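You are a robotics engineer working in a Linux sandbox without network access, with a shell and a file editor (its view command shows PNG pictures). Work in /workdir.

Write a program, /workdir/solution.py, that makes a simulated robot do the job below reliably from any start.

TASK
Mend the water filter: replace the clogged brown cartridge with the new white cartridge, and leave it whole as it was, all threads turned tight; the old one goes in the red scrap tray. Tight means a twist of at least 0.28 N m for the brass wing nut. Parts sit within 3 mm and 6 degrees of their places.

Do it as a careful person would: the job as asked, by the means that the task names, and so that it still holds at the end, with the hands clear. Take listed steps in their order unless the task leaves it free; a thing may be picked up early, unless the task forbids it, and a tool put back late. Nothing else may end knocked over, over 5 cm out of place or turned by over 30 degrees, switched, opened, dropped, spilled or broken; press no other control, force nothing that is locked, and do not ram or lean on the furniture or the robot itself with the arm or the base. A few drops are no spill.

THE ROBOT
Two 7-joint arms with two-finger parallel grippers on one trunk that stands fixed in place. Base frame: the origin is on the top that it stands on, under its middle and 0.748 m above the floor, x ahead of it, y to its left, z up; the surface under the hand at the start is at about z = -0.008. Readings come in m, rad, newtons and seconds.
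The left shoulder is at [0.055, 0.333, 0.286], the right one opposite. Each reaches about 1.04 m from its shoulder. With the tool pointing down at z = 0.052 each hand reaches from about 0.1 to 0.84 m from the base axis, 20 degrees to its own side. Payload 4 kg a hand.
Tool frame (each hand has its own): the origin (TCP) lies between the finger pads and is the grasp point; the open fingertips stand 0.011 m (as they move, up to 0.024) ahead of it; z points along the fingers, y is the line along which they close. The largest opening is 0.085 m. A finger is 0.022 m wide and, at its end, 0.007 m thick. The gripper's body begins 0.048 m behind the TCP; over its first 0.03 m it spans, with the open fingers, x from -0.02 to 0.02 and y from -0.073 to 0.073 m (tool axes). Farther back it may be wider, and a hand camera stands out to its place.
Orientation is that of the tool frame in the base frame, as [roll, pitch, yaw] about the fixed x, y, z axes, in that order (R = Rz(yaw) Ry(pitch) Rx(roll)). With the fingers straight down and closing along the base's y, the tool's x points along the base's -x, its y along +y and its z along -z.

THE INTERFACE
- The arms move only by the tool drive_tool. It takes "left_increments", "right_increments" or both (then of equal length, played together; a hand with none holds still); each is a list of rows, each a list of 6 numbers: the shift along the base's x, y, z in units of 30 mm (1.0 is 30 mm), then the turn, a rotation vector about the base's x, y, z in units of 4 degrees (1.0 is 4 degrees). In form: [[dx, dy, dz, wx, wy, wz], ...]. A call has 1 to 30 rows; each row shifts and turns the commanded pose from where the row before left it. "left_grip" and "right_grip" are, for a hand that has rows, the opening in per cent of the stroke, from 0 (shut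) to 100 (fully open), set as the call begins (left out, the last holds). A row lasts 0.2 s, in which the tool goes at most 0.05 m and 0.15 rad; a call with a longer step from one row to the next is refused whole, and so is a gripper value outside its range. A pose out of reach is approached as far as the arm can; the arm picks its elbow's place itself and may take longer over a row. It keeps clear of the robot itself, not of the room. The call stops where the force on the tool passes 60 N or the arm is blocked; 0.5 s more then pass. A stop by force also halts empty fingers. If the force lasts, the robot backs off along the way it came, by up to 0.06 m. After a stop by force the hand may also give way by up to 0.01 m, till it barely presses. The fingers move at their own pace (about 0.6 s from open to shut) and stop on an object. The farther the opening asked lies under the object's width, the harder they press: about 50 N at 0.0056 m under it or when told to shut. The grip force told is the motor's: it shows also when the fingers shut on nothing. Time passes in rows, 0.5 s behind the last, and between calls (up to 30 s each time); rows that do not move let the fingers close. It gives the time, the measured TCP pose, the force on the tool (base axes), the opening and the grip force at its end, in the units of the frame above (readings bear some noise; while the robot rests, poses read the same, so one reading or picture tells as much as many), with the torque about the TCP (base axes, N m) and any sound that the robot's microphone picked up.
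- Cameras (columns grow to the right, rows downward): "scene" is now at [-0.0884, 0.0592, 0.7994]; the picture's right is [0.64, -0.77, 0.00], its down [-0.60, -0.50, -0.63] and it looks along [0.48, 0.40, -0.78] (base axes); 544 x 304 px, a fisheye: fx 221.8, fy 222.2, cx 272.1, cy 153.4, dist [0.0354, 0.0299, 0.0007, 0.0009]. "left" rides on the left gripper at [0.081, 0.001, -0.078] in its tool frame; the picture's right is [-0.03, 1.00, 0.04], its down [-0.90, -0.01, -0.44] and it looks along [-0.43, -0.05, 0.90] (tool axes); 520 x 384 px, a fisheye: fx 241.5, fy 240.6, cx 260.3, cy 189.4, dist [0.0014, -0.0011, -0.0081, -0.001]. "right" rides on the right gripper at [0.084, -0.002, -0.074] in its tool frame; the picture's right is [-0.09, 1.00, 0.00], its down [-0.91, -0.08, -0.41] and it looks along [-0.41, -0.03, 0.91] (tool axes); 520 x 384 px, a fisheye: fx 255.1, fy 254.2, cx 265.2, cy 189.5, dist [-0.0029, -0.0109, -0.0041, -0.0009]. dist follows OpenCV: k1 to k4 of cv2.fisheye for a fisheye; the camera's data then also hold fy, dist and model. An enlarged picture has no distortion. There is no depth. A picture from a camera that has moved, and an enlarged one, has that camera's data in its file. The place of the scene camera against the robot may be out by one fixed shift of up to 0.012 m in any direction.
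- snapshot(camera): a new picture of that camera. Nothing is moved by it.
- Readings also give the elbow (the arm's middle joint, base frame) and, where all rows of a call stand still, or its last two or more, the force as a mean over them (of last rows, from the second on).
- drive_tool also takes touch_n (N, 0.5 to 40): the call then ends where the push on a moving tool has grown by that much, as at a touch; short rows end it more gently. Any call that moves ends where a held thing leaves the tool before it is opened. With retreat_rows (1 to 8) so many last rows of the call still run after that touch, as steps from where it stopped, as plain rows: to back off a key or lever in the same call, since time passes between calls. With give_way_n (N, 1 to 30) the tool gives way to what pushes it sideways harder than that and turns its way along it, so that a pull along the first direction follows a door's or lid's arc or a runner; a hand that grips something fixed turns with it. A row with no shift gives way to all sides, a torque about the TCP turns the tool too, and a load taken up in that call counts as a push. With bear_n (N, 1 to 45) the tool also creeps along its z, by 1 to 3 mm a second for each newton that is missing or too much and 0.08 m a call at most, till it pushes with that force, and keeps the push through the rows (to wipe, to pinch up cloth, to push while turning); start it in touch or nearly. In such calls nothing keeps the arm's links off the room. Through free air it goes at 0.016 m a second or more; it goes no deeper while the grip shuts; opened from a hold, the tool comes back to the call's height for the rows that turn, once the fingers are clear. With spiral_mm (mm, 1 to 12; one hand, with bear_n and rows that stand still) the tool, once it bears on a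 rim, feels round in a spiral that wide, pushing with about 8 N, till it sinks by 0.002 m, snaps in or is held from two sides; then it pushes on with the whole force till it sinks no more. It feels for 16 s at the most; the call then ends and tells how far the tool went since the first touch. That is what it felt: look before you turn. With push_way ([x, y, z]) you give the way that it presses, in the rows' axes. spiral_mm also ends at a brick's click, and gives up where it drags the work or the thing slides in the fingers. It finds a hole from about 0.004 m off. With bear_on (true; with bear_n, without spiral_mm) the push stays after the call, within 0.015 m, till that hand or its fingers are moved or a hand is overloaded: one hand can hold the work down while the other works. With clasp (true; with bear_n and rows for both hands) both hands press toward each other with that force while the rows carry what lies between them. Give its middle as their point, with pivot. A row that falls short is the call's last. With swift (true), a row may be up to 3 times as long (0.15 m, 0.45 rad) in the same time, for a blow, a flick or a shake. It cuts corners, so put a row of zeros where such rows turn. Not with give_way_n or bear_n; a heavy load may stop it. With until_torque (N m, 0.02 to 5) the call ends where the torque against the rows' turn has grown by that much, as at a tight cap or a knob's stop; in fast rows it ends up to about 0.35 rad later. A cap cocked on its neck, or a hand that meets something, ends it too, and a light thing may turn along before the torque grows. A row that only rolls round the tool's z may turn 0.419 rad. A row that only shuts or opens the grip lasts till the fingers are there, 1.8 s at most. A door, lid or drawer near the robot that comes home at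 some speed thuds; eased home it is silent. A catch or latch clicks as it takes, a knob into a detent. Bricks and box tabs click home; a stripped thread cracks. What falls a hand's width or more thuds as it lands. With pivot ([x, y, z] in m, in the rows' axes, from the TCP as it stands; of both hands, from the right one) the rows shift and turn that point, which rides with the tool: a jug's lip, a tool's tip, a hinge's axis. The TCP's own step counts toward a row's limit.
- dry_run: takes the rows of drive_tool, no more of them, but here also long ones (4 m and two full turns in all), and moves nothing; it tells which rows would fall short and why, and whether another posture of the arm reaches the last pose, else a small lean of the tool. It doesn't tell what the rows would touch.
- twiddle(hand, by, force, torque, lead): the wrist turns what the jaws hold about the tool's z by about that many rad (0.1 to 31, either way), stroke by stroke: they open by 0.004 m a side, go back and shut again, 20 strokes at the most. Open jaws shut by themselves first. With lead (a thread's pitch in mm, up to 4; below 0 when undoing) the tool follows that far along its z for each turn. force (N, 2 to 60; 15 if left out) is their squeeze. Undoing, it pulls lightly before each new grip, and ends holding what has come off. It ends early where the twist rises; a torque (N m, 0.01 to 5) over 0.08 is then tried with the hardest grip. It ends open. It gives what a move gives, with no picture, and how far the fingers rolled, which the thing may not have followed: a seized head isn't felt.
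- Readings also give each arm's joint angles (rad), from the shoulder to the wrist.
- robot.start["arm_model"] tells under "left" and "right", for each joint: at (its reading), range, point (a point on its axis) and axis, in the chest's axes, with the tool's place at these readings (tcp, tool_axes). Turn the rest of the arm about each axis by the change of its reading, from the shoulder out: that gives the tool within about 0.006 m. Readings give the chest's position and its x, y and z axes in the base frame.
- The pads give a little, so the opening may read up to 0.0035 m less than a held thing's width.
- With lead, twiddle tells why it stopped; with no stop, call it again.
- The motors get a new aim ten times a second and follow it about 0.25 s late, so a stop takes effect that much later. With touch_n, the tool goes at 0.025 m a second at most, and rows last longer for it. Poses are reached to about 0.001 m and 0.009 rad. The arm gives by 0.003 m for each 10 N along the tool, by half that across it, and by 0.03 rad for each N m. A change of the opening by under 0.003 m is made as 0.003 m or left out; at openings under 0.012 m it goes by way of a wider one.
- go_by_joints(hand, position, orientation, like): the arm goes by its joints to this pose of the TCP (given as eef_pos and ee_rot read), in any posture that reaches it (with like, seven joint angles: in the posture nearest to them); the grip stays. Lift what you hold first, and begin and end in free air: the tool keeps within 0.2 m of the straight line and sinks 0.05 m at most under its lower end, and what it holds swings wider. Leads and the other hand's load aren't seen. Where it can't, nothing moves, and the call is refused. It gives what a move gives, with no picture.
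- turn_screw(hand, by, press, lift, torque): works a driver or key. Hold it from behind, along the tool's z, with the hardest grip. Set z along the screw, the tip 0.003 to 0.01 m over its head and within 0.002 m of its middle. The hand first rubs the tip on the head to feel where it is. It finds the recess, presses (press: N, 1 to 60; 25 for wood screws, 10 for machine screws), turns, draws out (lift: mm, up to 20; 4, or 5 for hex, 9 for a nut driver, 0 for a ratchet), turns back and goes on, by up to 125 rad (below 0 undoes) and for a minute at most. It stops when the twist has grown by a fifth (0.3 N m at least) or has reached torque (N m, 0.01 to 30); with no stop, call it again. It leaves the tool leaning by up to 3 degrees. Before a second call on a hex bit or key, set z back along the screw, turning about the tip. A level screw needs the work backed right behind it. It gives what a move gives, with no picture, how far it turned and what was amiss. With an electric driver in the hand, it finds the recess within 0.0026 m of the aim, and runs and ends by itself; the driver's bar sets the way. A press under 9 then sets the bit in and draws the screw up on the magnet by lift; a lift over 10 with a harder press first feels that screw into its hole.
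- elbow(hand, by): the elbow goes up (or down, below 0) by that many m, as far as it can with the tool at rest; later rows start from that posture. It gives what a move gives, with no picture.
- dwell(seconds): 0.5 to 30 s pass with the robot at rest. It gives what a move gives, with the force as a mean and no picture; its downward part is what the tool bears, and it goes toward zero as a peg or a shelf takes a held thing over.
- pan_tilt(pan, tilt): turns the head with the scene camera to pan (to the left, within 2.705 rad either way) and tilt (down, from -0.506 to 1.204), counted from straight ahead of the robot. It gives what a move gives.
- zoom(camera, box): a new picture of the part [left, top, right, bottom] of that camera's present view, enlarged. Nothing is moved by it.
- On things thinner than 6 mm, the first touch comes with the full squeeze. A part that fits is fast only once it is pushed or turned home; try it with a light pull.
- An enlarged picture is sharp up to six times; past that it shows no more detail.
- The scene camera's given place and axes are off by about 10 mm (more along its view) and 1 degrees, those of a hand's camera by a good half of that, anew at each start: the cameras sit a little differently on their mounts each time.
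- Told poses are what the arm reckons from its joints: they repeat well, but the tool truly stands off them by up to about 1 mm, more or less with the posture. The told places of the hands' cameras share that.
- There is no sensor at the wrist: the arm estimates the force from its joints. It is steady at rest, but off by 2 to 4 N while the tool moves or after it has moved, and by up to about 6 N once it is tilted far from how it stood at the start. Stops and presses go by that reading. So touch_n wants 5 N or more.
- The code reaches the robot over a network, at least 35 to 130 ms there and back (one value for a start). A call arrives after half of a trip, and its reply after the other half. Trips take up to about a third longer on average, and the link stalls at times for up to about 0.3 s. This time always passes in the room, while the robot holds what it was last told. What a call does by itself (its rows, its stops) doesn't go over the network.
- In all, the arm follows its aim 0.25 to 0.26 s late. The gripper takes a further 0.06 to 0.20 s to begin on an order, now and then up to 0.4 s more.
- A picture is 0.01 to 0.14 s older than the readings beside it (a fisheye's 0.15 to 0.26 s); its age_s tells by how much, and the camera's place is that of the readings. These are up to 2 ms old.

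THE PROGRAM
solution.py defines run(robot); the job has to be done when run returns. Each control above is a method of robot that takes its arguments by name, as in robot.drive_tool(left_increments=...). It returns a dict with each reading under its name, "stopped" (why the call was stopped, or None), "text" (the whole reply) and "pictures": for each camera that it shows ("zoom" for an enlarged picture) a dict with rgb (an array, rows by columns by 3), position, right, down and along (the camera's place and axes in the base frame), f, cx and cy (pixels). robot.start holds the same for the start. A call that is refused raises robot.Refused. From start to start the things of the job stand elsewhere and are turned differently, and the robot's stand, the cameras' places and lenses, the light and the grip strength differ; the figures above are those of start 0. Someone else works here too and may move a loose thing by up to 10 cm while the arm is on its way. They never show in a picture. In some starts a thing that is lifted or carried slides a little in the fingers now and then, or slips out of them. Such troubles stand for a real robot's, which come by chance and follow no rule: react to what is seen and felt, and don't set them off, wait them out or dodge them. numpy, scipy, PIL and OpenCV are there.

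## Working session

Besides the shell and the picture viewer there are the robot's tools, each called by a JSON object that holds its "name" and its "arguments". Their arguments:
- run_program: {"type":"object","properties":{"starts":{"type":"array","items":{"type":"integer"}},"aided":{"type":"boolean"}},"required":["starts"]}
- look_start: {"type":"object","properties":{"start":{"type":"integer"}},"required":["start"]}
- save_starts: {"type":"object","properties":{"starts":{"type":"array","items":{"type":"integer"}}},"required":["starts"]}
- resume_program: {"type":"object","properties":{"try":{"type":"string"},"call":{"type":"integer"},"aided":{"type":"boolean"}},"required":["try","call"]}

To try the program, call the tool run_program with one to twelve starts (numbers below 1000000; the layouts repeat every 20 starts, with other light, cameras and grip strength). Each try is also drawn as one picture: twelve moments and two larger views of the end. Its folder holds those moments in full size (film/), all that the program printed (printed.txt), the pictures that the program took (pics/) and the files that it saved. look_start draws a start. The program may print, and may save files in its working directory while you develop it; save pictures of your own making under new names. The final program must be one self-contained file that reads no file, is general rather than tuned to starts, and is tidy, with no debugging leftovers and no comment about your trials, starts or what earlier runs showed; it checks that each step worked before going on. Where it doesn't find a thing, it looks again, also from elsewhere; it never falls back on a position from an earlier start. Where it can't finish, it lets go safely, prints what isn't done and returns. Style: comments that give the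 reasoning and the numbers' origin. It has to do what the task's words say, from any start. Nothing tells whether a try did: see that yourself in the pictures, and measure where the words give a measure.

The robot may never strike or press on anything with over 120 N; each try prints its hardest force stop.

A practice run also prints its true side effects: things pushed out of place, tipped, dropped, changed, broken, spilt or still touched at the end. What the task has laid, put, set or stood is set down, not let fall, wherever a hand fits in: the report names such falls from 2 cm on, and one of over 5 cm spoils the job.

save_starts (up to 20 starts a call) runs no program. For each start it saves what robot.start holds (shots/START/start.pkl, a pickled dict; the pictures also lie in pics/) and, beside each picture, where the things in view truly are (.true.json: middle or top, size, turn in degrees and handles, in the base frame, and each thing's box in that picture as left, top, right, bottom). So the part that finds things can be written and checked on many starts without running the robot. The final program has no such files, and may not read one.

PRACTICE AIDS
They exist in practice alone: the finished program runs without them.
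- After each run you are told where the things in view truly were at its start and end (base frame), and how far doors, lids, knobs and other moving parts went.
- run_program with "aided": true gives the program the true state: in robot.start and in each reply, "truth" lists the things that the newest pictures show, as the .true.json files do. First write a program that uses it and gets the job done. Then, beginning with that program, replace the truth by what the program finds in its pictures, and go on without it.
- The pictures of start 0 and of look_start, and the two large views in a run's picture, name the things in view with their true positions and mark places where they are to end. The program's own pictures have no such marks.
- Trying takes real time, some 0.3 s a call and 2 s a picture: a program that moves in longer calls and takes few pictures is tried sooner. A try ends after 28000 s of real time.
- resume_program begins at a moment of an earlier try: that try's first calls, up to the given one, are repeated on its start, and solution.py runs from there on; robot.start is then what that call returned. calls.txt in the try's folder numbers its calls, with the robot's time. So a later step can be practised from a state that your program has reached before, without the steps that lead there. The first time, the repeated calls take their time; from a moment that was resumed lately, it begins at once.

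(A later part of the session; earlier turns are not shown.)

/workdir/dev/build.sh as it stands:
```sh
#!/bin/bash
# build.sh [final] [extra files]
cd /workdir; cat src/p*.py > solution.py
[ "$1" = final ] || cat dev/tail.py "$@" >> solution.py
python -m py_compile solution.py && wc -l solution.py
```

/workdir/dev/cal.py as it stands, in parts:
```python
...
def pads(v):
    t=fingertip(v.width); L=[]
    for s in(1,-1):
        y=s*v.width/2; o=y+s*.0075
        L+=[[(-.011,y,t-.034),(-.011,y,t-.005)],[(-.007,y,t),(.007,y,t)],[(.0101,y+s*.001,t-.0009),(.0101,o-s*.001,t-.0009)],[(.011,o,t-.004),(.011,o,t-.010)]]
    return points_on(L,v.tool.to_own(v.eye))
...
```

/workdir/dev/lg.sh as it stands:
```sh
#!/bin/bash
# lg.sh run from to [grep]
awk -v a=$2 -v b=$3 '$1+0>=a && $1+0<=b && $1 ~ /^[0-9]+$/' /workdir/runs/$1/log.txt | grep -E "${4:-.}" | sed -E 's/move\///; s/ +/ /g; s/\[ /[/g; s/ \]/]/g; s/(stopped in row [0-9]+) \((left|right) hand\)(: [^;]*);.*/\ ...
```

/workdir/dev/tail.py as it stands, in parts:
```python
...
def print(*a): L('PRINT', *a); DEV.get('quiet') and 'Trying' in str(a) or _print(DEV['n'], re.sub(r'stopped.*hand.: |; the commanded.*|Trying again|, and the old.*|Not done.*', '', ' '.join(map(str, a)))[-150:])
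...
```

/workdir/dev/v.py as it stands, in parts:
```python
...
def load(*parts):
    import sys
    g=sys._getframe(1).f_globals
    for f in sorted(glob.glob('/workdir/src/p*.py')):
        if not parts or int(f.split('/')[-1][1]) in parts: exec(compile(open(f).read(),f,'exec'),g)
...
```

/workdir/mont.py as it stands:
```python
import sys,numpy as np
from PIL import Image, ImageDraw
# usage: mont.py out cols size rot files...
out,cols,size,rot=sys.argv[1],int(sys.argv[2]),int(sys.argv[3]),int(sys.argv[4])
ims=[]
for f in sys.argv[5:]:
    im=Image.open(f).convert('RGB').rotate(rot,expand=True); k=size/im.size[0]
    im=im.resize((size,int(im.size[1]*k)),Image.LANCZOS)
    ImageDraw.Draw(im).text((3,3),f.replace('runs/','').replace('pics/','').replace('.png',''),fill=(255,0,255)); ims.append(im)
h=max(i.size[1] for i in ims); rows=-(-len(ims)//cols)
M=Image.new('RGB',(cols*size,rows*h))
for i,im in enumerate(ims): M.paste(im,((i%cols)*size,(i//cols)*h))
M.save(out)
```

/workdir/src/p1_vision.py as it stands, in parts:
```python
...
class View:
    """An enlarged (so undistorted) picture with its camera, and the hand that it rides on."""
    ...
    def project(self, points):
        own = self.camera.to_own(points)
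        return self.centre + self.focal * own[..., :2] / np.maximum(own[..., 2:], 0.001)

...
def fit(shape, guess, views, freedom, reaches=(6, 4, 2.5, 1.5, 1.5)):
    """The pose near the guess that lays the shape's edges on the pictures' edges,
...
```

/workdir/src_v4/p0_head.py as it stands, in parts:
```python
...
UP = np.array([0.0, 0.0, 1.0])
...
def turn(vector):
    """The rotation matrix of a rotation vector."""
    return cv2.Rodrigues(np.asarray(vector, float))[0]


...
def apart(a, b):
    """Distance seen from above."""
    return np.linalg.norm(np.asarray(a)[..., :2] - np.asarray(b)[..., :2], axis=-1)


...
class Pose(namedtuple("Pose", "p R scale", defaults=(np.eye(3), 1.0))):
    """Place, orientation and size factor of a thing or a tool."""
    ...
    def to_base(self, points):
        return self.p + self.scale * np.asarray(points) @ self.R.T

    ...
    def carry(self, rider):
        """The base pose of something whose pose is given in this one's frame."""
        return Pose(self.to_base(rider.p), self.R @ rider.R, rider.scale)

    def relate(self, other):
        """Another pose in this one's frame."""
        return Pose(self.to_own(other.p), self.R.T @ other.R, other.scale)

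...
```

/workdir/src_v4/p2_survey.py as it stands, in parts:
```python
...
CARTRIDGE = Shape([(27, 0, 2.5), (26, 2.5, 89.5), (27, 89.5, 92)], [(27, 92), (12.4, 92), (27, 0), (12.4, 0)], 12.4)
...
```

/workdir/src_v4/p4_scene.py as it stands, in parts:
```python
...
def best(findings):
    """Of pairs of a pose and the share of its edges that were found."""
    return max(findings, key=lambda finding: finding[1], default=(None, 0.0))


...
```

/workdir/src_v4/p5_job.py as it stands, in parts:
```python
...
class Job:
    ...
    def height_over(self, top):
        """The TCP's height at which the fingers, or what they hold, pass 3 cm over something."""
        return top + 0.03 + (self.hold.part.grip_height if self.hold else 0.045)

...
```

View /tmp/m202.png

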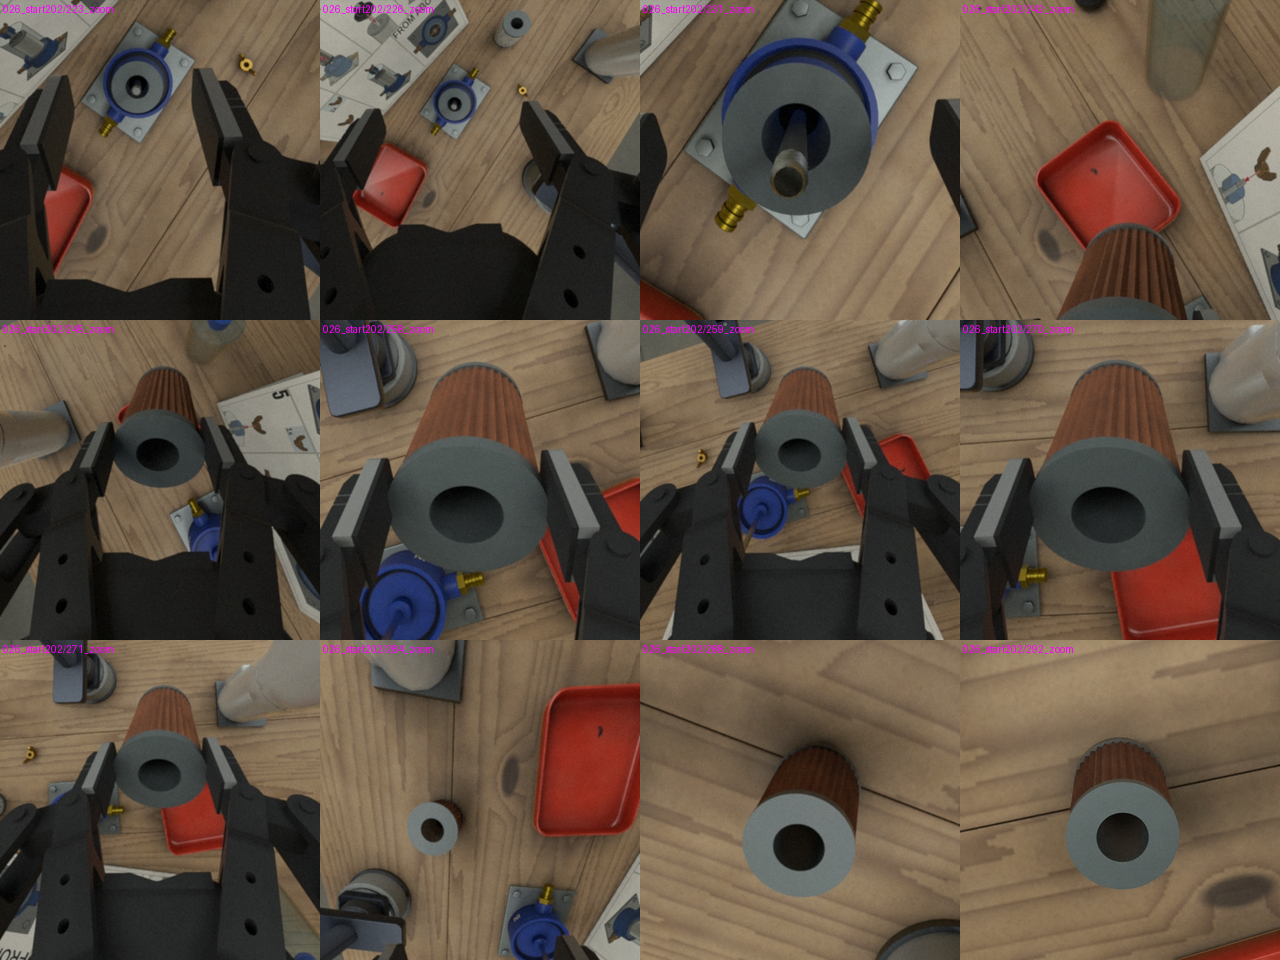

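```bash
cd /workdir && cp solution.py /tmp/final_v4.py && cp solution.py dev/final_v4.py && dev/build.sh
```

```text
1742 solution.py
```

{"name": "run_program", "arguments": {"starts": [202,203,204,205], "aided": true}}

```text
start 202: the program ran to its end; ended at 856 s after 462 calls; force stops 0; side effects: none; picture: runs/027_start202/film.png
truly, at the start (base frame, m): white cartridge middle [0.285, -0.23, 0.039], turned -70.0 degrees; black sealing cap middle [0.289, -0.019, 0.14], turned -87.0 degrees; clear filter dome middle [0.289, -0.019, 0.11], turned -87.0 degrees; brass wing nut middle [0.289, -0.019, 0.195], turned -61.0 degrees; clogged brown cartridge middle [0.289, -0.019, 0.087], turned -87.0 degrees; bore scrap top [0.292, 0.235, -0.006], turned -80.0 degrees; leaflet middle [0.504, 0.001, 0.127], turned -95.0 degrees
truly, at the end (base frame, m): 
237 : the held thing left the tool
459 The filter is mended
end 461 856.0

start 203: the program ran to its end; ended at 686 s after 390 calls; force stops 0; side effects: none; picture: runs/027_start203/film.png
truly, at the start (base frame, m): white cartridge middle [0.207, -0.174, 0.041], turned 147.0 degrees; black sealing cap middle [0.322, -0.114, 0.138], turned -79.0 degrees; clear filter dome middle [0.322, -0.114, 0.109], turned -79.0 degrees; brass wing nut middle [0.322, -0.114, 0.19], turned 180.0 degrees; clogged brown cartridge middle [0.322, -0.114, 0.087], turned -79.0 degrees; bore scrap top [0.267, 0.151, -0.002], turned -82.0 degrees; red scrap tray middle [0.267, 0.151, 0.008], turned -82.0 degrees; leaflet middle [0.573, -0.106, 0.124], turned -76.0 degrees
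truly, at the end (base frame, m): white cartridge middle [0.322, -0.113, 0.087], turned -141.0 degrees; black sealing cap middle [0.322, -0.114, 0.138], turned -81.0 degrees; clear filter dome middle [0.322, -0.113, 0.109], turned -90.0 degrees; brass wing nut middle [0.322, -0.114, 0.189], turned 11.0 degrees; clogged brown cartridge middle [0.27, 0.147, 0.045], turned -33.0 degrees; bore scrap top [0.267, 0.151, -0.002], turned -82.0 degrees
388 The filter is mended
end 390 686.0

start 204: the program ran to its end; ended at 725 s after 417 calls; force stops 0; side effects: none; picture: runs/027_start204/film.png
truly, at the start (base frame, m): white cartridge middle [0.171, 0.064, 0.035], turned 52.0 degrees; black sealing cap middle [0.336, 0.176, 0.123], turned -138.0 degrees; clear filter dome middle [0.336, 0.176, 0.096], turned -138.0 degrees; brass wing nut middle [0.336, 0.176, 0.169], turned -138.0 degrees; clogged brown cartridge middle [0.336, 0.176, 0.077], turned -138.0 degrees; bore scrap top [0.521, 0.346, -0.003], turned -120.0 degrees; leaflet middle [0.594, -0.025, 0.131], turned -126.0 degrees; red scrap tray middle [0.521, 0.346, 0.008], turned -120.0 degrees
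truly, at the end (base frame, m): white cartridge middle [0.335, 0.176, 0.077], turned 29.0 degrees; black sealing cap middle [0.336, 0.176, 0.123], turned -164.0 degrees; clear filter dome middle [0.336, 0.176, 0.096], turned -135.0 degrees; brass wing nut middle [0.336, 0.176, 0.169], turned -72.0 degrees; clogged brown cartridge middle [0.52, 0.343, 0.039], turned 159.0 degrees; bore scrap top [0.521, 0.346, -0.003], turned -120.0 degrees
415 The filter is mended
end 417 724.6

start 205: the program ran to its end; ended at 655 s after 365 calls; force stops 0; side effects: none; picture: runs/027_start205/film.png
truly, at the start (base frame, m): white cartridge middle [0.184, -0.228, 0.039], turned -156.0 degrees; black sealing cap middle [0.259, -0.026, 0.133], turned -101.0 degrees; clear filter dome middle [0.259, -0.026, 0.105], turned -101.0 degrees; brass wing nut middle [0.259, -0.026, 0.182], turned -101.0 degrees; clogged brown cartridge middle [0.259, -0.026, 0.084], turned -101.0 degrees; bore scrap top [0.327, 0.232, -0.002], turned -84.0 degrees; leaflet middle [0.564, -0.125, 0.125], turned -92.0 degrees
truly, at the end (base frame, m): white cartridge middle [0.26, -0.026, 0.084], turned -139.0 degrees; black sealing cap middle [0.26, -0.026, 0.133], turned -98.0 degrees; clear filter dome middle [0.259, -0.026, 0.105], turned -102.0 degrees; brass wing nut middle [0.259, -0.026, 0.182], turned -71.0 degrees; clogged brown cartridge middle [0.328, 0.228, 0.043], turned -82.0 degrees; bore scrap top [0.327, 0.232, -0.002], turned -84.0 degrees
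99 : the held thing left the tool
363 The filter is mended
end 365 655.0
```

View /workdir/runs/027_start202/film.png

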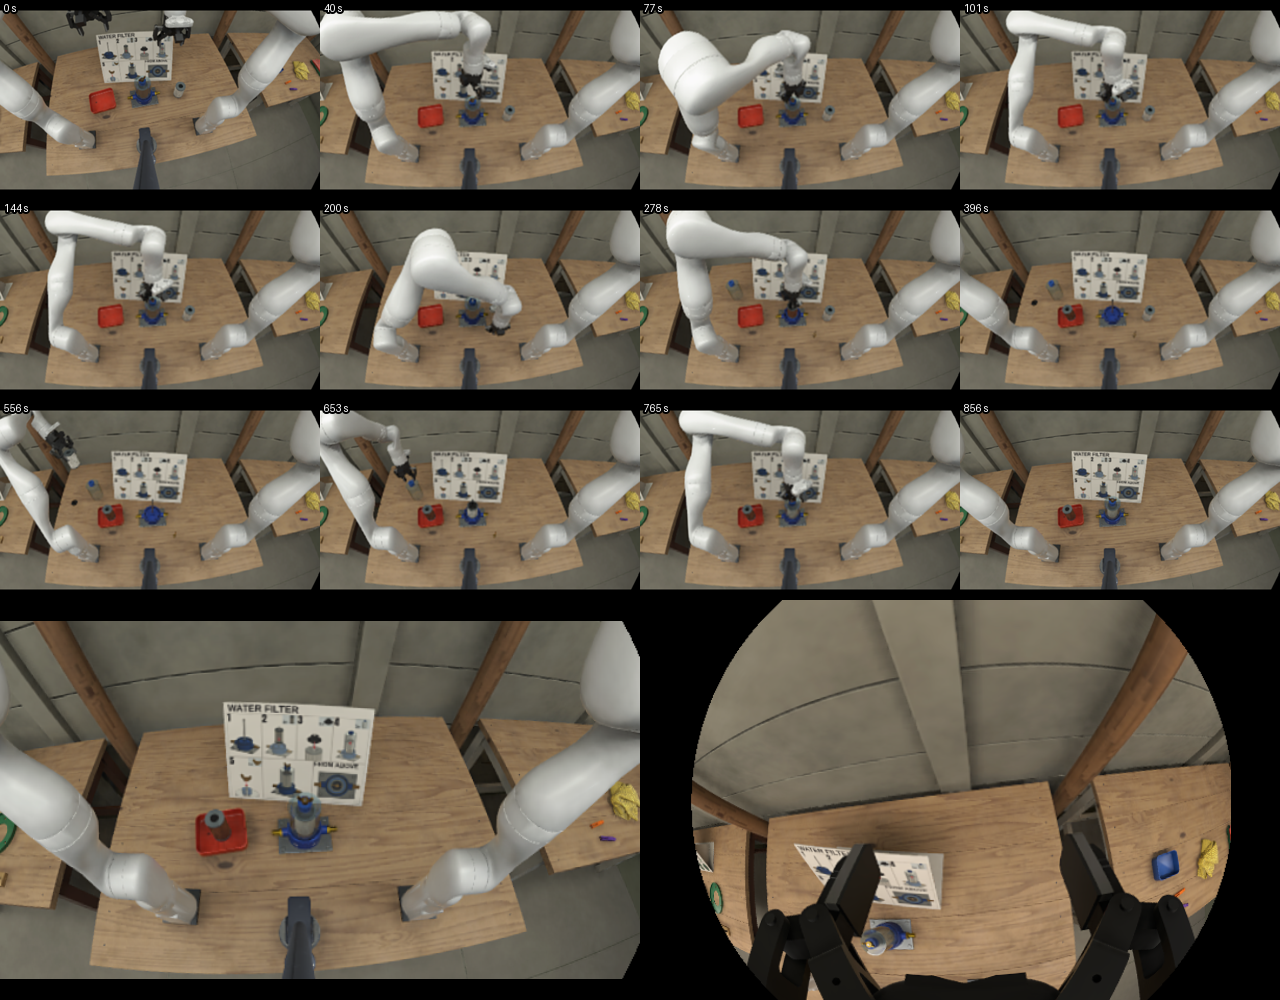

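```bash
cd /workdir; dev/lg.sh 027_start202 200 290 'PRINT|INSPECT|STANCE|MOVED|REFUSED|FIT'; Q=1 dev/lg.sh 027_start202 452 470; python3 - <<'E'
import json,glob
for n in [210,213,217,223,226,231,242,245,258,259,270,271,284,288,292,300,310,313]:
    j=json.load(open(f'runs/026_start202/pics/{n}_zoom.json')); print(n,[round(x,3) for x in j['position']],[round(x,2) for x in j['along']])
E
```

```text
203 STANCE 21 (2.5, 'right', 'lean', 0.6, 'twist', 0.0)
205 FIT set_down/check_hold CARTRIDGE [-45.4 0.1 65.3] tilt 145.5 s 1.053 share 0.9
215 FIT let_go/sight CARTRIDGE [294.8 235.5 -3.8] tilt 0.0 s 1.053 share 0.92
225 STANCE 36 (3.2, 'left', 'lean', 0.6, 'twist', 0.0)
230 FIT grasp/sight CARTRIDGE [284.7 -230.9 -8.4] tilt 0.0 s 1.053 share 0.95
237 PRINT Trying again: stopped (left hand): the held thing left the tool; the commanded pose is now the measured one
243 STANCE 443 (1.0, 'left', 'lean', 0.0, 'twist', -0.21)
246 STANCE 443 (1.3, 'left', 'lean', 0.0, 'twist', 2.26)
248 FIT inspect/locate CARTRIDGE [222.2 -173.1 21.1] tilt 90.0 s 1.053 share 0.74
248 INSPECT True new cartridge on the table guess [177. -191. 21.] err [1. -0. 2.] tilt 90 true [0.176, -0.19, 0.019] 90
249 STANCE 27 (7.2, 'left', 'lean', -0.33, 'twist', 1.67)
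254 FIT grasp/sight CARTRIDGE [222. -173.4 19.8] tilt 90.0 s 1.053 share 0.85
259 MOVED brass wing nut [0.17, -0.142, 0.002] -> [0.169, -0.146, 0.003] tilt 15
263 REFUSED set_down/bring/swing/swing left [0.586 0.466 0.39] [-0.8 0.2 0. 2. 1.5 -1. -0.9] it found no way there; nothing
265 STANCE 128 (10.8, 'left', 'lean', 1.24, 'twist', -0.6)
268 FIT set_down/check_hold CARTRIDGE [-64.5 -0. 35.6] tilt 110.1 s 1.053 share 0.79
278 FIT let_go/sight CARTRIDGE [586.6 465. -8.3] tilt 0.0 s 1.053 share 0.74
286 STANCE 40 (2.1, 'left', 'lean', 0.6, 'twist', -2.2)
290 FIT grasp/sight CARTRIDGE [586.6 465.1 -8.2] tilt 0.0 s 1.053 share 0.95
452 fit_on/screw_down/nut_is_tight/spin l [288.9 -18.7 206.9] F [1 0 1] T 0.19 w 16.7 q [0.4 0.5 -0.9 1.7 0.5 1.1 0.7] held[172 38 204] tilt0 yaw-80 
453 fit_on/screw_down/nut_is_tight/spin l [288.9 -18.7 206.9] F [1 0 2] T 0.37 w 16.7 q [0.4 0.5 -0.9 1.7 0.5 1.1 0.7] held[174 31 204] tilt0 yaw-78 
454 fit_on/screw_down/nut_is_tight/spin l [288.8 -18.9 206.9] F [0 -1 1] T 0.44 w 17.2 q [0.4 0.5 -0.9 1.7 0.5 1.1 0.8] held[175 22 204] tilt0 yaw-75 
455 fit_on/screw_down/nut_is_tight/spin l [288.8 -18.9 206.9] F [0 -1 1] T 0.74 w 17.6 q [0.4 0.5 -1. 1.7 0.5 1.1 0.8] held[175 15 204] tilt0 yaw-73 
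456 fit_on/let_go/grip l [288.7 -18.9 206.9] F [1 0 1] T -0.08 w 50.4 q [0.4 0.5 -1. 1.7 0.5 1.1 0.8] 
457 fit_on/let_go/move l [288.7 -19.3 238.3] F [2 -1 0] T -0.14 w 50.4 q [0.3 0.5 -1. 1.7 0.5 1.2 0.9] 
458 fit_on/let_go/sight/look l [288.7 -19.3 237.8] F [2 -1 0] T -0.14 w 50.4 q [0.3 0.5 -1. 1.7 0.5 1.2 0.9] 
459 FIT let_go/sight NUT [288.9 -18.9 181.7] tilt 0.0 s 1.053 share 0.83
459 PRINT The filter is mended, and the old cartridge is in the tray.
460 withdraw/use/rise/move l [289.1 -18.1 270.5] F [2 -1 0] T -0.24 w 50.4 q [0.3 0.5 -1. 1.6 0.4 1.3 0.9] 
461 withdraw/use/raise_arm/swing l [460.2 321.5 785.8] F [2 -4 0] T 0.21 w 50.4 q [-0. 0.1 -0. 0.3 0. 1.9 -0.] 
210 [0.429, 0.529, 0.351] [-0.4, -0.19, -0.9]
213 [0.533, 0.518, 0.35] [-0.44, -0.07, -0.9]
217 [0.357, 0.634, 0.35] [0.13, -0.43, -0.9]
223 [0.306, -0.034, 0.466] [0.08, -0.04, -1.0]
226 [0.306, -0.034, 0.466] [0.08, -0.04, -1.0]
231 [0.306, -0.035, 0.281] [0.08, -0.04, -1.0]
242 [0.244, 0.095, 0.416] [-0.0, 0.09, -1.0]
245 [0.3, 0.257, 0.416] [-0.0, 0.09, -1.0]
258 [0.132, 0.1, 0.416] [-0.09, -0.03, -1.0]
259 [0.132, 0.1, 0.416] [-0.09, -0.03, -1.0]
270 [0.131, 0.159, 0.416] [-0.08, -0.04, -1.0]
271 [0.131, 0.159, 0.416] [-0.08, -0.04, -1.0]
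284 [0.142, 0.202, 0.351] [0.06, -0.49, -0.87]
288 [0.23, 0.17, 0.351] [-0.45, -0.2, -0.87]
292 [-0.022, 0.167, 0.433] [0.44, -0.06, -0.89]
300 [0.082, 0.143, 0.236] [-0.08, -0.06, -1.0]
310 [0.292, 0.089, 0.416] [-0.04, 0.08, -1.0]
313 [0.282, 0.255, 0.416] [-0.07, 0.07, -1.0]
```

```bash
cd /workdir && cat > /tmp/h202.py <<'E'
import os; os.environ['OMP_NUM_THREADS']='1'
import sys,json,pickle,time; sys.path.insert(0,'dev')
from final_v4 import *
from PIL import Image
np.set_printoptions(precision=1,suppress=True)
D=pickle.load(open('runs/027_start202/log.pkl','rb'))
v0=[v for v in D['views'] if v['n']==205][0]
print(v0['where'],v0['width']); held=Pose(*v0['fits'][-1][1]); mount=Pose(*v0['camera'])
for n in (245,258,259,270,271):
    j=json.load(open(f'runs/026_start202/pics/{n}_zoom.json')); j['rgb']=np.array(Image.open(f'runs/026_start202/pics/{n}_zoom.png').convert('RGB'))
    view=View(j); view.camera=mount; view.tool=Pose(np.zeros(3)); view.width=v0['width']
    freedom = np.array([0.003, 0.0005, 0.003, 0, 0.1, 0]); pads = Pose(0.015 * UP)
    for sags in ((0,.004,.008),(.012,.016,.02,.024,.028,.032)):
        guesses = [Pose(pads.p - sag * held.R[:, 2], turn([0, swivel, 0])).carry(pads.relate(held)) for swivel in np.linspace(-0.4, 0.4, 11) for sag in sags]
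        t=time.time()
        pose, share = best(fit(CARTRIDGE, guess, [view], freedom, (12, 8, 5, 3, 2, 1.5)) for guess in guesses)
        print(n,sags[0],pose.p*1000,round(math.degrees(pose.tilt),1),round(share,2),'slide',held.relate(pose).p*1000,round(time.time()-t,1))
E
python3 /tmp/h202.py
```

```text
move/scrap/set_down/check_hold/look_at_hand/look 0.0568
245 0 [-52.8  -0.3  77.9] 148.2 0.3 slide [  1.   -0.6 -13.8] 0.4
245 0.012 [-24.2  -0.1 107.7] 173.1 0.41 slide [ 25.8 -29.8 -21.8] 0.7
258 0 [-51.7   0.   75.5] 148.0 0.21 slide [  0.4  -0.4 -11.4] 0.4
258 0.012 [-53.4  -0.3  78.5] 148.2 0.32 slide [  0.9  -0.5 -14.7] 0.8
259 0 [-55.4  -0.2  73. ] 145.3 0.3 slide [ -2.2   2.9 -11.4] 0.4
259 0.012 [-25.2  -0.7 102.8] 170.7 0.43 slide [ 24.  -26.9 -18.6] 0.7
270 0 [-48.9   0.1  70. ] 147.1 0.21 slide [-0.1  0.1 -5.6] 0.4
270 0.012 [-53.3  -0.1  77.7] 148.0 0.3 slide [  0.5  -0.2 -14. ] 0.8
271 0 [-52.6  -0.2  77.1] 148.1 0.33 slide [  0.6  -0.4 -13.1] 0.4
271 0.012 [-20.9  -0.3 106.9] 174.6 0.47 slide [ 27.3 -31.4 -19.5] 0.7
```

```bash
cd /workdir && cat >> /tmp/h202.py <<'E'
print()
for n in (242,245,258,259,270,271):
    j=json.load(open(f'runs/026_start202/pics/{n}_zoom.json')); j['rgb']=np.array(Image.open(f'runs/026_start202/pics/{n}_zoom.png').convert('RGB'))
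    view=View(j); view.camera=mount; view.tool=Pose(np.zeros(3)); view.width=v0['width']
    guesses = [Pose(pads.p + [x,0,z], turn([0, swivel, 0])).carry(pads.relate(held)) for swivel in np.linspace(-0.9, 0.9, 19) for x in (-.01,-.005,0,.005,.01) for z in (0,.005,.01,.015,.02,.025,.03)]
    t=time.time()
    pose, share = best(fit(CARTRIDGE, guess, [view], freedom+[0,.002,0,.05,0,0], (12, 8, 5, 3, 2, 1.5)) for guess in guesses)
    print(n,pose.p*1000,round(math.degrees(pose.tilt),1),round(share,2),'top in tool',pose.to_base(.092*UP)*1000,'was',held.to_base(.092*UP)*1000,pose.R[:,2]*57,round(time.time()-t,1))
E
python3 /tmp/h202.py | tail -7; python3 mont.py /tmp/m202.png 3 400 0 runs/026_start202/pics/{231,242,258}_zoom.png $(ls runs/027_start202/pics/*_zoom.png | sed -n '22,24p'); dev/lg.sh 027_start202 188 206
```

```text
242 [-15.4   5.6 105.3] 173.9 0.82 top in tool [-6.8  0.2  9. ] was [  9.4   0.1 -14.6] [  5.1  -3.2 -56.7] 6.6
245 [-14.7   5.6 104.7] 175.2 0.82 top in tool [-9.2 -0.4  8.2] was [  9.4   0.1 -14.6] [  3.2  -3.5 -56.8] 8.8
258 [-14.8   5.5 104.4] 175.2 0.68 top in tool [-9.1 -0.3  7.9] was [  9.4   0.1 -14.6] [  3.3  -3.5 -56.8] 8.9
259 [-15.2   5.4 104.5] 175.1 0.78 top in tool [-9.2 -0.4  8.1] was [  9.4   0.1 -14.6] [  3.5  -3.4 -56.8] 8.6
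270 [-11.6   4.9 103.9] 176.4 0.76 top in tool [-8.6 -0.3  7.2] was [  9.4   0.1 -14.6] [  1.8  -3.1 -56.9] 8.6
271 [-13.6   4.6 104.6] 176.1 0.81 top in tool [-9.3 -0.4  8. ] was [  9.4   0.1 -14.6] [  2.5  -2.9 -56.9] 8.4
188 grasp/grip r [289.1 -18.8 354.9] F [-2 -2 0] T 0.33 w 85.1 
189 grasp/lower/move r [288.8 -19.2 205.] F [-3 -2 0] T 0.52 w 85.1 
190 grasp/lower/move r [288.4 -19.3 169.5] F [-3 -2 2] T 0.33 w 85.1 
191 grasp/sight/look r [288.4 -19.1 169.7] F [-3 -2 2] T 0.33 w 85.1 
192 FIT grasp/sight CARTRIDGE [288.6 -19.4 39.8] tilt 0.0 s 1.053 share 0.73
193 grasp/move r [288.4 -19.1 169.7] F [-3 -2 2] T 0.33 w 85.1 
194 grasp/grip r [288.4 -19.1 169.7] F [-3 -2 2] T 0.34 w 71.3 
195 grasp/lower/move r [287.9 -19.5 118.5] F [-3 0 1] T 0.39 w 71.3 
196 grasp/close_on/grip r [288.8 -19.5 118.5] F [-2 -2 1] T 0.43 w 56.8 
197 grasp/move r [288.8 -19.5 148.1] F [-3 -1 -2] T 0.24 w 56.8 held[-18 0 26] tilt0 yaw-37 
198 scrap/set_down/find_tray/search/hover/rise/move r [288.2 -19.8 304.7] F [-2 -2 -3] T 0.27 w 56.8 held[-19 0 26] tilt0 yaw-37 
199 scrap/set_down/find_tray/search/hover/swing/swing r [251.7 29.7 304.9] F [0 -1 -2] T -0.09 w 56.8 held[-18 0 26] tilt21 yaw-39 
200 scrap/set_down/find_tray/search/hover/swing/swing r [236.5 74.3 305.3] F [-4 1 -3] T -0.65 w 56.8 held[-18 1 25] tilt0 yaw-37 
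201 scrap/set_down/find_tray/search/overlook/look r [236.5 74.3 305.2] F [-4 1 -3] T -0.63 w 56.8 held[-18 1 25] tilt0 yaw-37 
203 scrap/set_down/bring/swing r [294.6 235.9 304.9] F [-2 -2 -1] T -0.43 w 56.8 held[-19 1 26] tilt0 yaw-37 
203 STANCE 21 (2.5, 'right', 'lean', 0.6, 'twist', 0.0)
204 scrap/set_down/check_hold/look_at_hand/look r [294.6 235.4 305.] F [-2 -1 -1] T -0.43 w 56.8 held[-18 1 26] tilt0 yaw-37 
205 FIT set_down/check_hold CARTRIDGE [-45.4 0.1 65.3] tilt 145.5 s 1.053 share 0.9
206 scrap/set_down/lower/move r [294.7 235.4 155.] F [-3 -1 0] T -0.36 w 56.8 held[-18 1 26] tilt0 yaw-37 
```

View /tmp/m202.png

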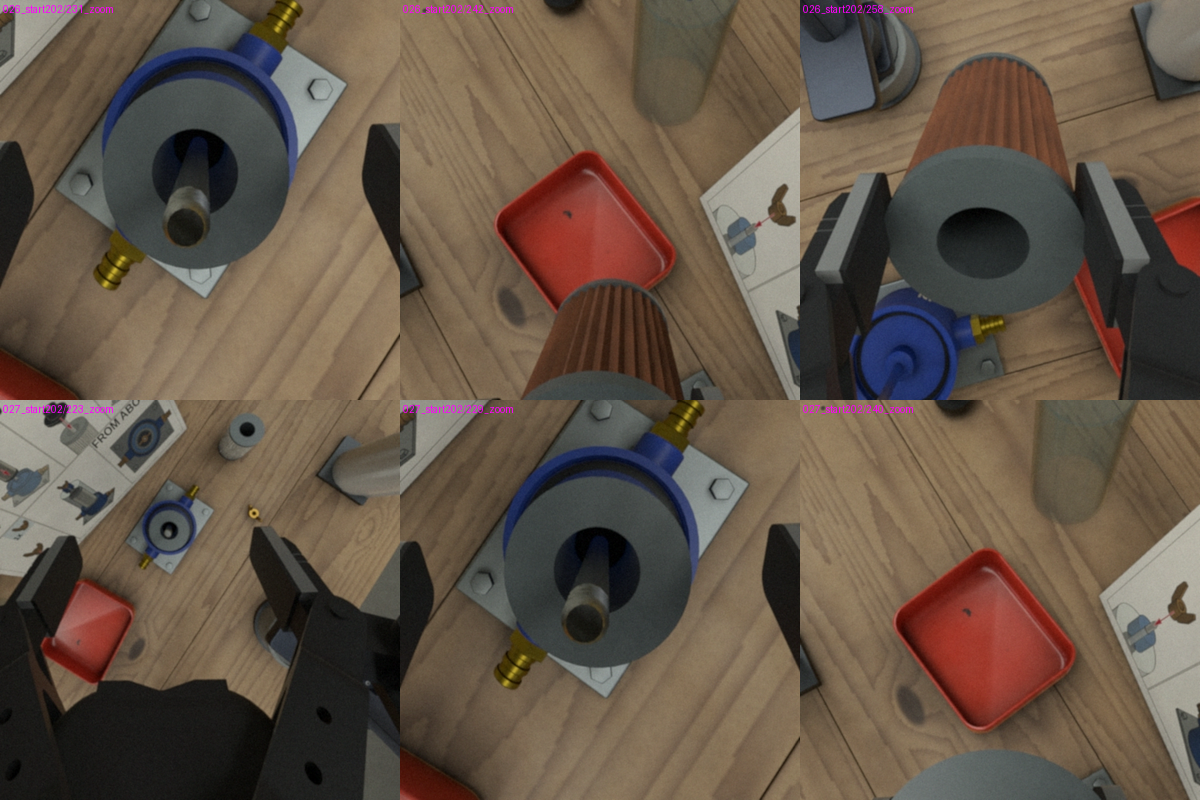

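```bash
cd /workdir
cat > /tmp/after.py <<'E'
import sys,glob,json,re
for r in sys.argv[1:]:
    fs=sorted(glob.glob(f'runs/{r}/pics/*_zoom.json'),key=lambda f:int(re.findall(r'(\d+)_zoom',f)[0]))
    print(r,' '.join(f"{re.findall(r'(\d+)_zoom',f)[0]}({','.join(str(round(x*100)) for x in json.load(open(f))['position'])})" for f in fs[:75]))
E
python3 - <<'E'
import sys,glob,json,re
for r in ['026_start209','026_start203','026_start204']:
    num=lambda f:int(re.findall(r'(\d+)_zoom',f)[0])
    fs=sorted(glob.glob(f'/workdir/runs/{r}/pics/*_zoom.json'),key=num)
    print(r,' '.join(f"{num(f)}({','.join(str(round(x*100)) for x in json.load(open(f))['position'])})" for f in fs[8:66]))
E
```

```text
026_start209 28(16,-7,32) 31(25,-10,32) 38(26,-10,31) 108(49,30,41) 109(49,30,41) 121(49,30,13) 129(25,-10,28) 139(60,28,53) 140(60,28,53) 152(60,28,24) 160(25,-10,26) 170(50,44,42) 171(50,44,42) 182(50,44,13) 189(20,-1,46) 192(20,-1,46) 198(20,-1,28) 208(30,10,40) 211(21,24,40) 222(21,24,24) 226(24,26,35) 229(27,-13,35) 237(23,-19,23) 247(20,-4,40) 257(20,-4,27) 262(46,43,35) 268(50,44,13) 278(25,-10,42) 286(25,-10,26) 291(56,29,43) 296(60,29,24) 308(56,29,35) 311(59,12,35) 315(43,22,35) 318(46,41,35) 321(34,34,35) 325(32,36,35) 328(28,13,35) 331(45,8,35) 336(45,28,43) 339(61,23,38) 344(29,11,43) 347(14,25,35) 350(24,46,35) 354(37,66,35) 357(18,58,35) 361(45,-6,43) 366(58,-12,41) 369(47,-24,35) 372(59,-1,35) 375(46,-12,35) 380(13,9,43) 383(28,-13,35) 386(13,-5,35) 391(6,23,46) 394(20,24,35) 397(9,10,35) 401(44,-21,35)
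026_start203 30(37,-18,32) 38(40,-8,31) 128(23,-4,33) 131(24,-2,33) 143(23,-2,13) 150(37,-18,29) 161(54,15,53) 162(54,15,53) 174(54,15,25) 182(37,-19,26) 192(69,25,43) 193(69,25,43) 204(69,25,13) 211(34,-13,47) 214(34,-13,47) 219(34,-13,28) 233(22,2,36) 236(30,11,36) 239(26,-13,36) 245(20,0,24) 255(33,-2,41) 258(24,15,41) 269(25,15,24) 273(28,19,36) 276(23,-14,36) 285(18,-17,24) 292(23,-22,35) 295(21,-24,35) 298(24,1,35) 304(15,-12,24) 313(31,-14,41) 323(31,-14,28) 328(65,26,43) 335(69,25,13) 344(37,-18,43) 353(37,-18,26) 357(50,17,35) 362(54,15,25) 372(37,-18,51) 377(37,-19,31) 385(37,-18,29) 389(15,-9,35) 396(23,-8,13) 405(41,-13,33) 466(41,-11,31)
026_start204 30(40,14,30) 38(30,11,29) 161(33,0,35) 165(21,-5,35) 168(25,17,35) 172(41,-11,35) 177(28,-25,43) 180(35,-5,35) 190(26,-20,7) 201(26,-11,37) 202(26,-11,37) 213(26,-10,10) 220(40,14,27) 229(24,-16,41) 230(24,-16,41) 241(24,-17,22) 247(40,14,24) 257(47,50,31) 258(47,50,31) 269(47,50,12) 275(32,20,46) 278(32,20,46) 284(32,20,26) 295(42,23,38) 298(53,36,38) 308(54,37,23) 313(48,29,38) 316(18,10,35) 321(15,7,22) 331(31,18,38) 340(31,18,26) 346(37,43,38) 353(46,53,12) 363(40,14,31) 371(40,14,24) 375(23,-12,35) 380(24,-16,23) 390(40,14,41) 394(40,14,29) 402(40,14,27) 406(31,-5,35) 413(36,1,12) 419(31,-5,35) 422(27,-18,35) 426(30,4,35) 432(16,-10,12) 442(31,10,30) 448(31,10,27) 453(31,10,27) 530(38,11,28)
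```

```bash
cd /workdir && python3 mont.py /tmp/m.png 6 250 0 $(for n in 296 308 311 336 339 361; do echo runs/026_start209/pics/${n}_zoom.png; done) $(for n in 285 292 295 298 304 313; do echo runs/026_start203/pics/${n}_zoom.png; done)  $(for n in 406 413 419 422 426 432; do echo runs/026_start204/pics/${n}_zoom.png; done); python3 - <<'E'
import sys,glob,json,re
for r in ['026_start209']:
    num=lambda f:int(re.findall(r'(\d+)_zoom',f)[0])
    fs=sorted(glob.glob(f'/workdir/runs/{r}/pics/*_zoom.json'),key=num)
    print(r,' '.join(f"{num(f)}({','.join(str(round(x*100)) for x in json.load(open(f))['position'])})" for f in fs[66:]))
E
```

```text
026_start209 404(5,13,38) 407(15,-12,35) 410(29,-24,36) 414(30,-4,35) 417(28,-28,35) 424(23,-16,20) 431(25,-19,35) 434(17,-16,35) 437(22,6,35) 440(13,-15,38) 444(31,-32,35) 447(33,-37,38) 451(49,-46,43) 454(40,-8,43) 457(12,-2,35) 461(16,0,38) 464(3,13,38) 467(17,-28,38) 470(32,7,35) 474(3,-11,35) 477(16,13,35) 481(45,-32,43) 484(69,-26,43) 487(50,-15,35) 492(38,-47,43) 495(53,-44,35) 499(59,-24,43) 502(43,-13,43) 505(34,-45,43) 509(3,-23,46) 513(20,-24,35) 516(16,-6,38) 519(7,12,38) 522(44,11,35) 525(41,20,35) 528(19,11,35) 533(56,-7,43) 536(58,16,35) 540(-4,-40,46) 544(13,-18,46) 547(24,-30,38) 557(-18,-19,43) 560(-18,-5,46) 564(11,22,43) 567(35,30,35) 571(54,8,46) 574(6,18,46) 577(41,25,38) 581(22,28,38) 616(34,34,38) 619(24,1,35) 622(12,-7,35) 625(23,15,35) 628(40,-1,35) 632(61,7,43) 635(43,-6,43) 639(12,-1,46) 642(27,6,35) 645(29,30,35) 648(33,-13,35) 651(40,14,35) 654(19,-28,35) 657(-4,-11,38) 667(16,18,38) 670(34,-30,35) 673(5,-24,35) 676(18,2,35) 679(17,-22,35) 683(3,10,38) 686(35,30,35) 691(54,16,43) 694(60,29,46) 697(61,12,46) 706(48,30,25) 712(50,26,38) 715(47,31,38) 719(35,17,38) 722(55,27,38) 726(66,42,35) 731(73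,31,35) 734(57,35,35) 737(68,43,38) 742(62,31,38) 745(60,22,35) 749(69,39,35) 754(62,31,38) 757(60,36,35) 761(65,18,46) 766(61,31,46) 769(70,31,38) 772(52,32,38) 777(61,31,38) 780(66,36,38) 783(55,27,38) 789(61,31,38) 793(64,32,35) 796(63,46,38) 802(62,30,38) 805(61,29,35) 808(60,45,38) 814(62,28,38) 817(58,38,38) 820(66,22,35)
```

View /tmp/m.png

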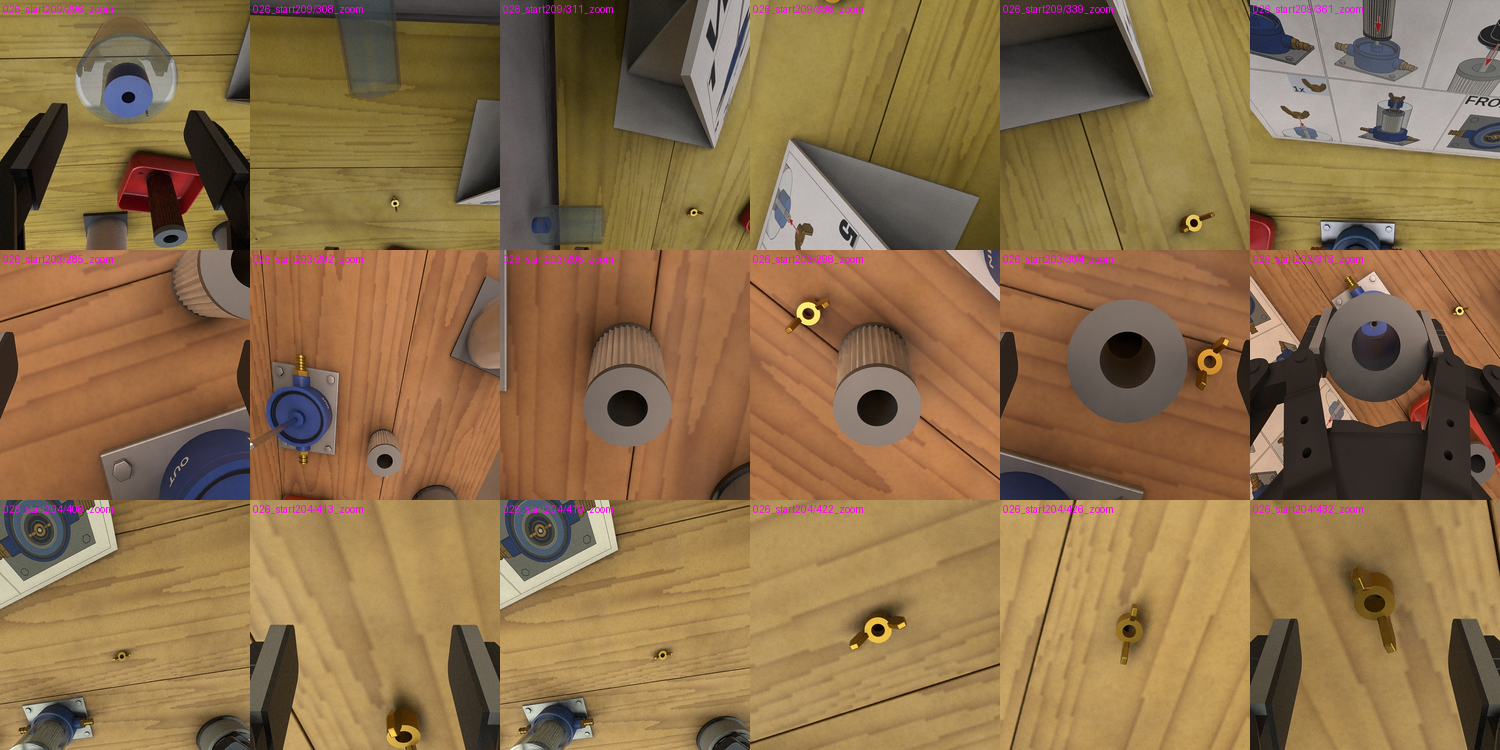

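```bash
cd /workdir && cat > /tmp/bare.py <<'E'
import sys,glob,pickle,re,json; sys.path.insert(0,'dev')
from final_v4 import *
from PIL import Image, ImageDraw
seen={}
for f in sorted(glob.glob('runs/02[0-7]_start*/log.pkl')+glob.glob('runs/019_start*/log.pkl'))[::-1]:
    s=int(re.findall(r'start(\d+)',f)[0])%20
    seen.setdefault(s,f)
print(sorted(seen)); ims=[]
for s,f in sorted(seen.items()):
    D=pickle.load(open(f,'rb')); d=f[:-8]
    if D.get('bare') is None: continue
    p=sorted(glob.glob(d+'/pics/*_zoom.png'),key=lambda f:int(re.findall(r'(\d+)_zoom',f)[0]))[0]
    j=json.load(open(p[:-3]+'json')); im=Image.open(p).convert('RGB'); j['rgb']=np.array(im); v=View(j); dr=ImageDraw.Draw(im)
    for q,u in zip(D['bare'][::3],v.project(D['bare'][::3])): dr.ellipse([u[0]-1,u[1]-1,u[0]+1,u[1]+1],fill=(0,255,0) if apart(q,D['base'][0])<.48 else (0,0,255))
    im=im.resize((380,380)); ImageDraw.Draw(im).text((3,3),str(s),fill=(255,0,255)); ims.append(im)
M=Image.new('RGB',(4*380,380*(-(-len(ims)//4))))
for i,im in enumerate(ims): M.paste(im,(i%4*380,i//4*380))
M.save('/tmp/m.png')
E
python3 /tmp/bare.py
```

```text
[0, 1, 2, 3, 4, 5, 6, 7, 8, 9, 10, 11, 12, 13, 14, 15, 16, 17, 18, 19]
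```

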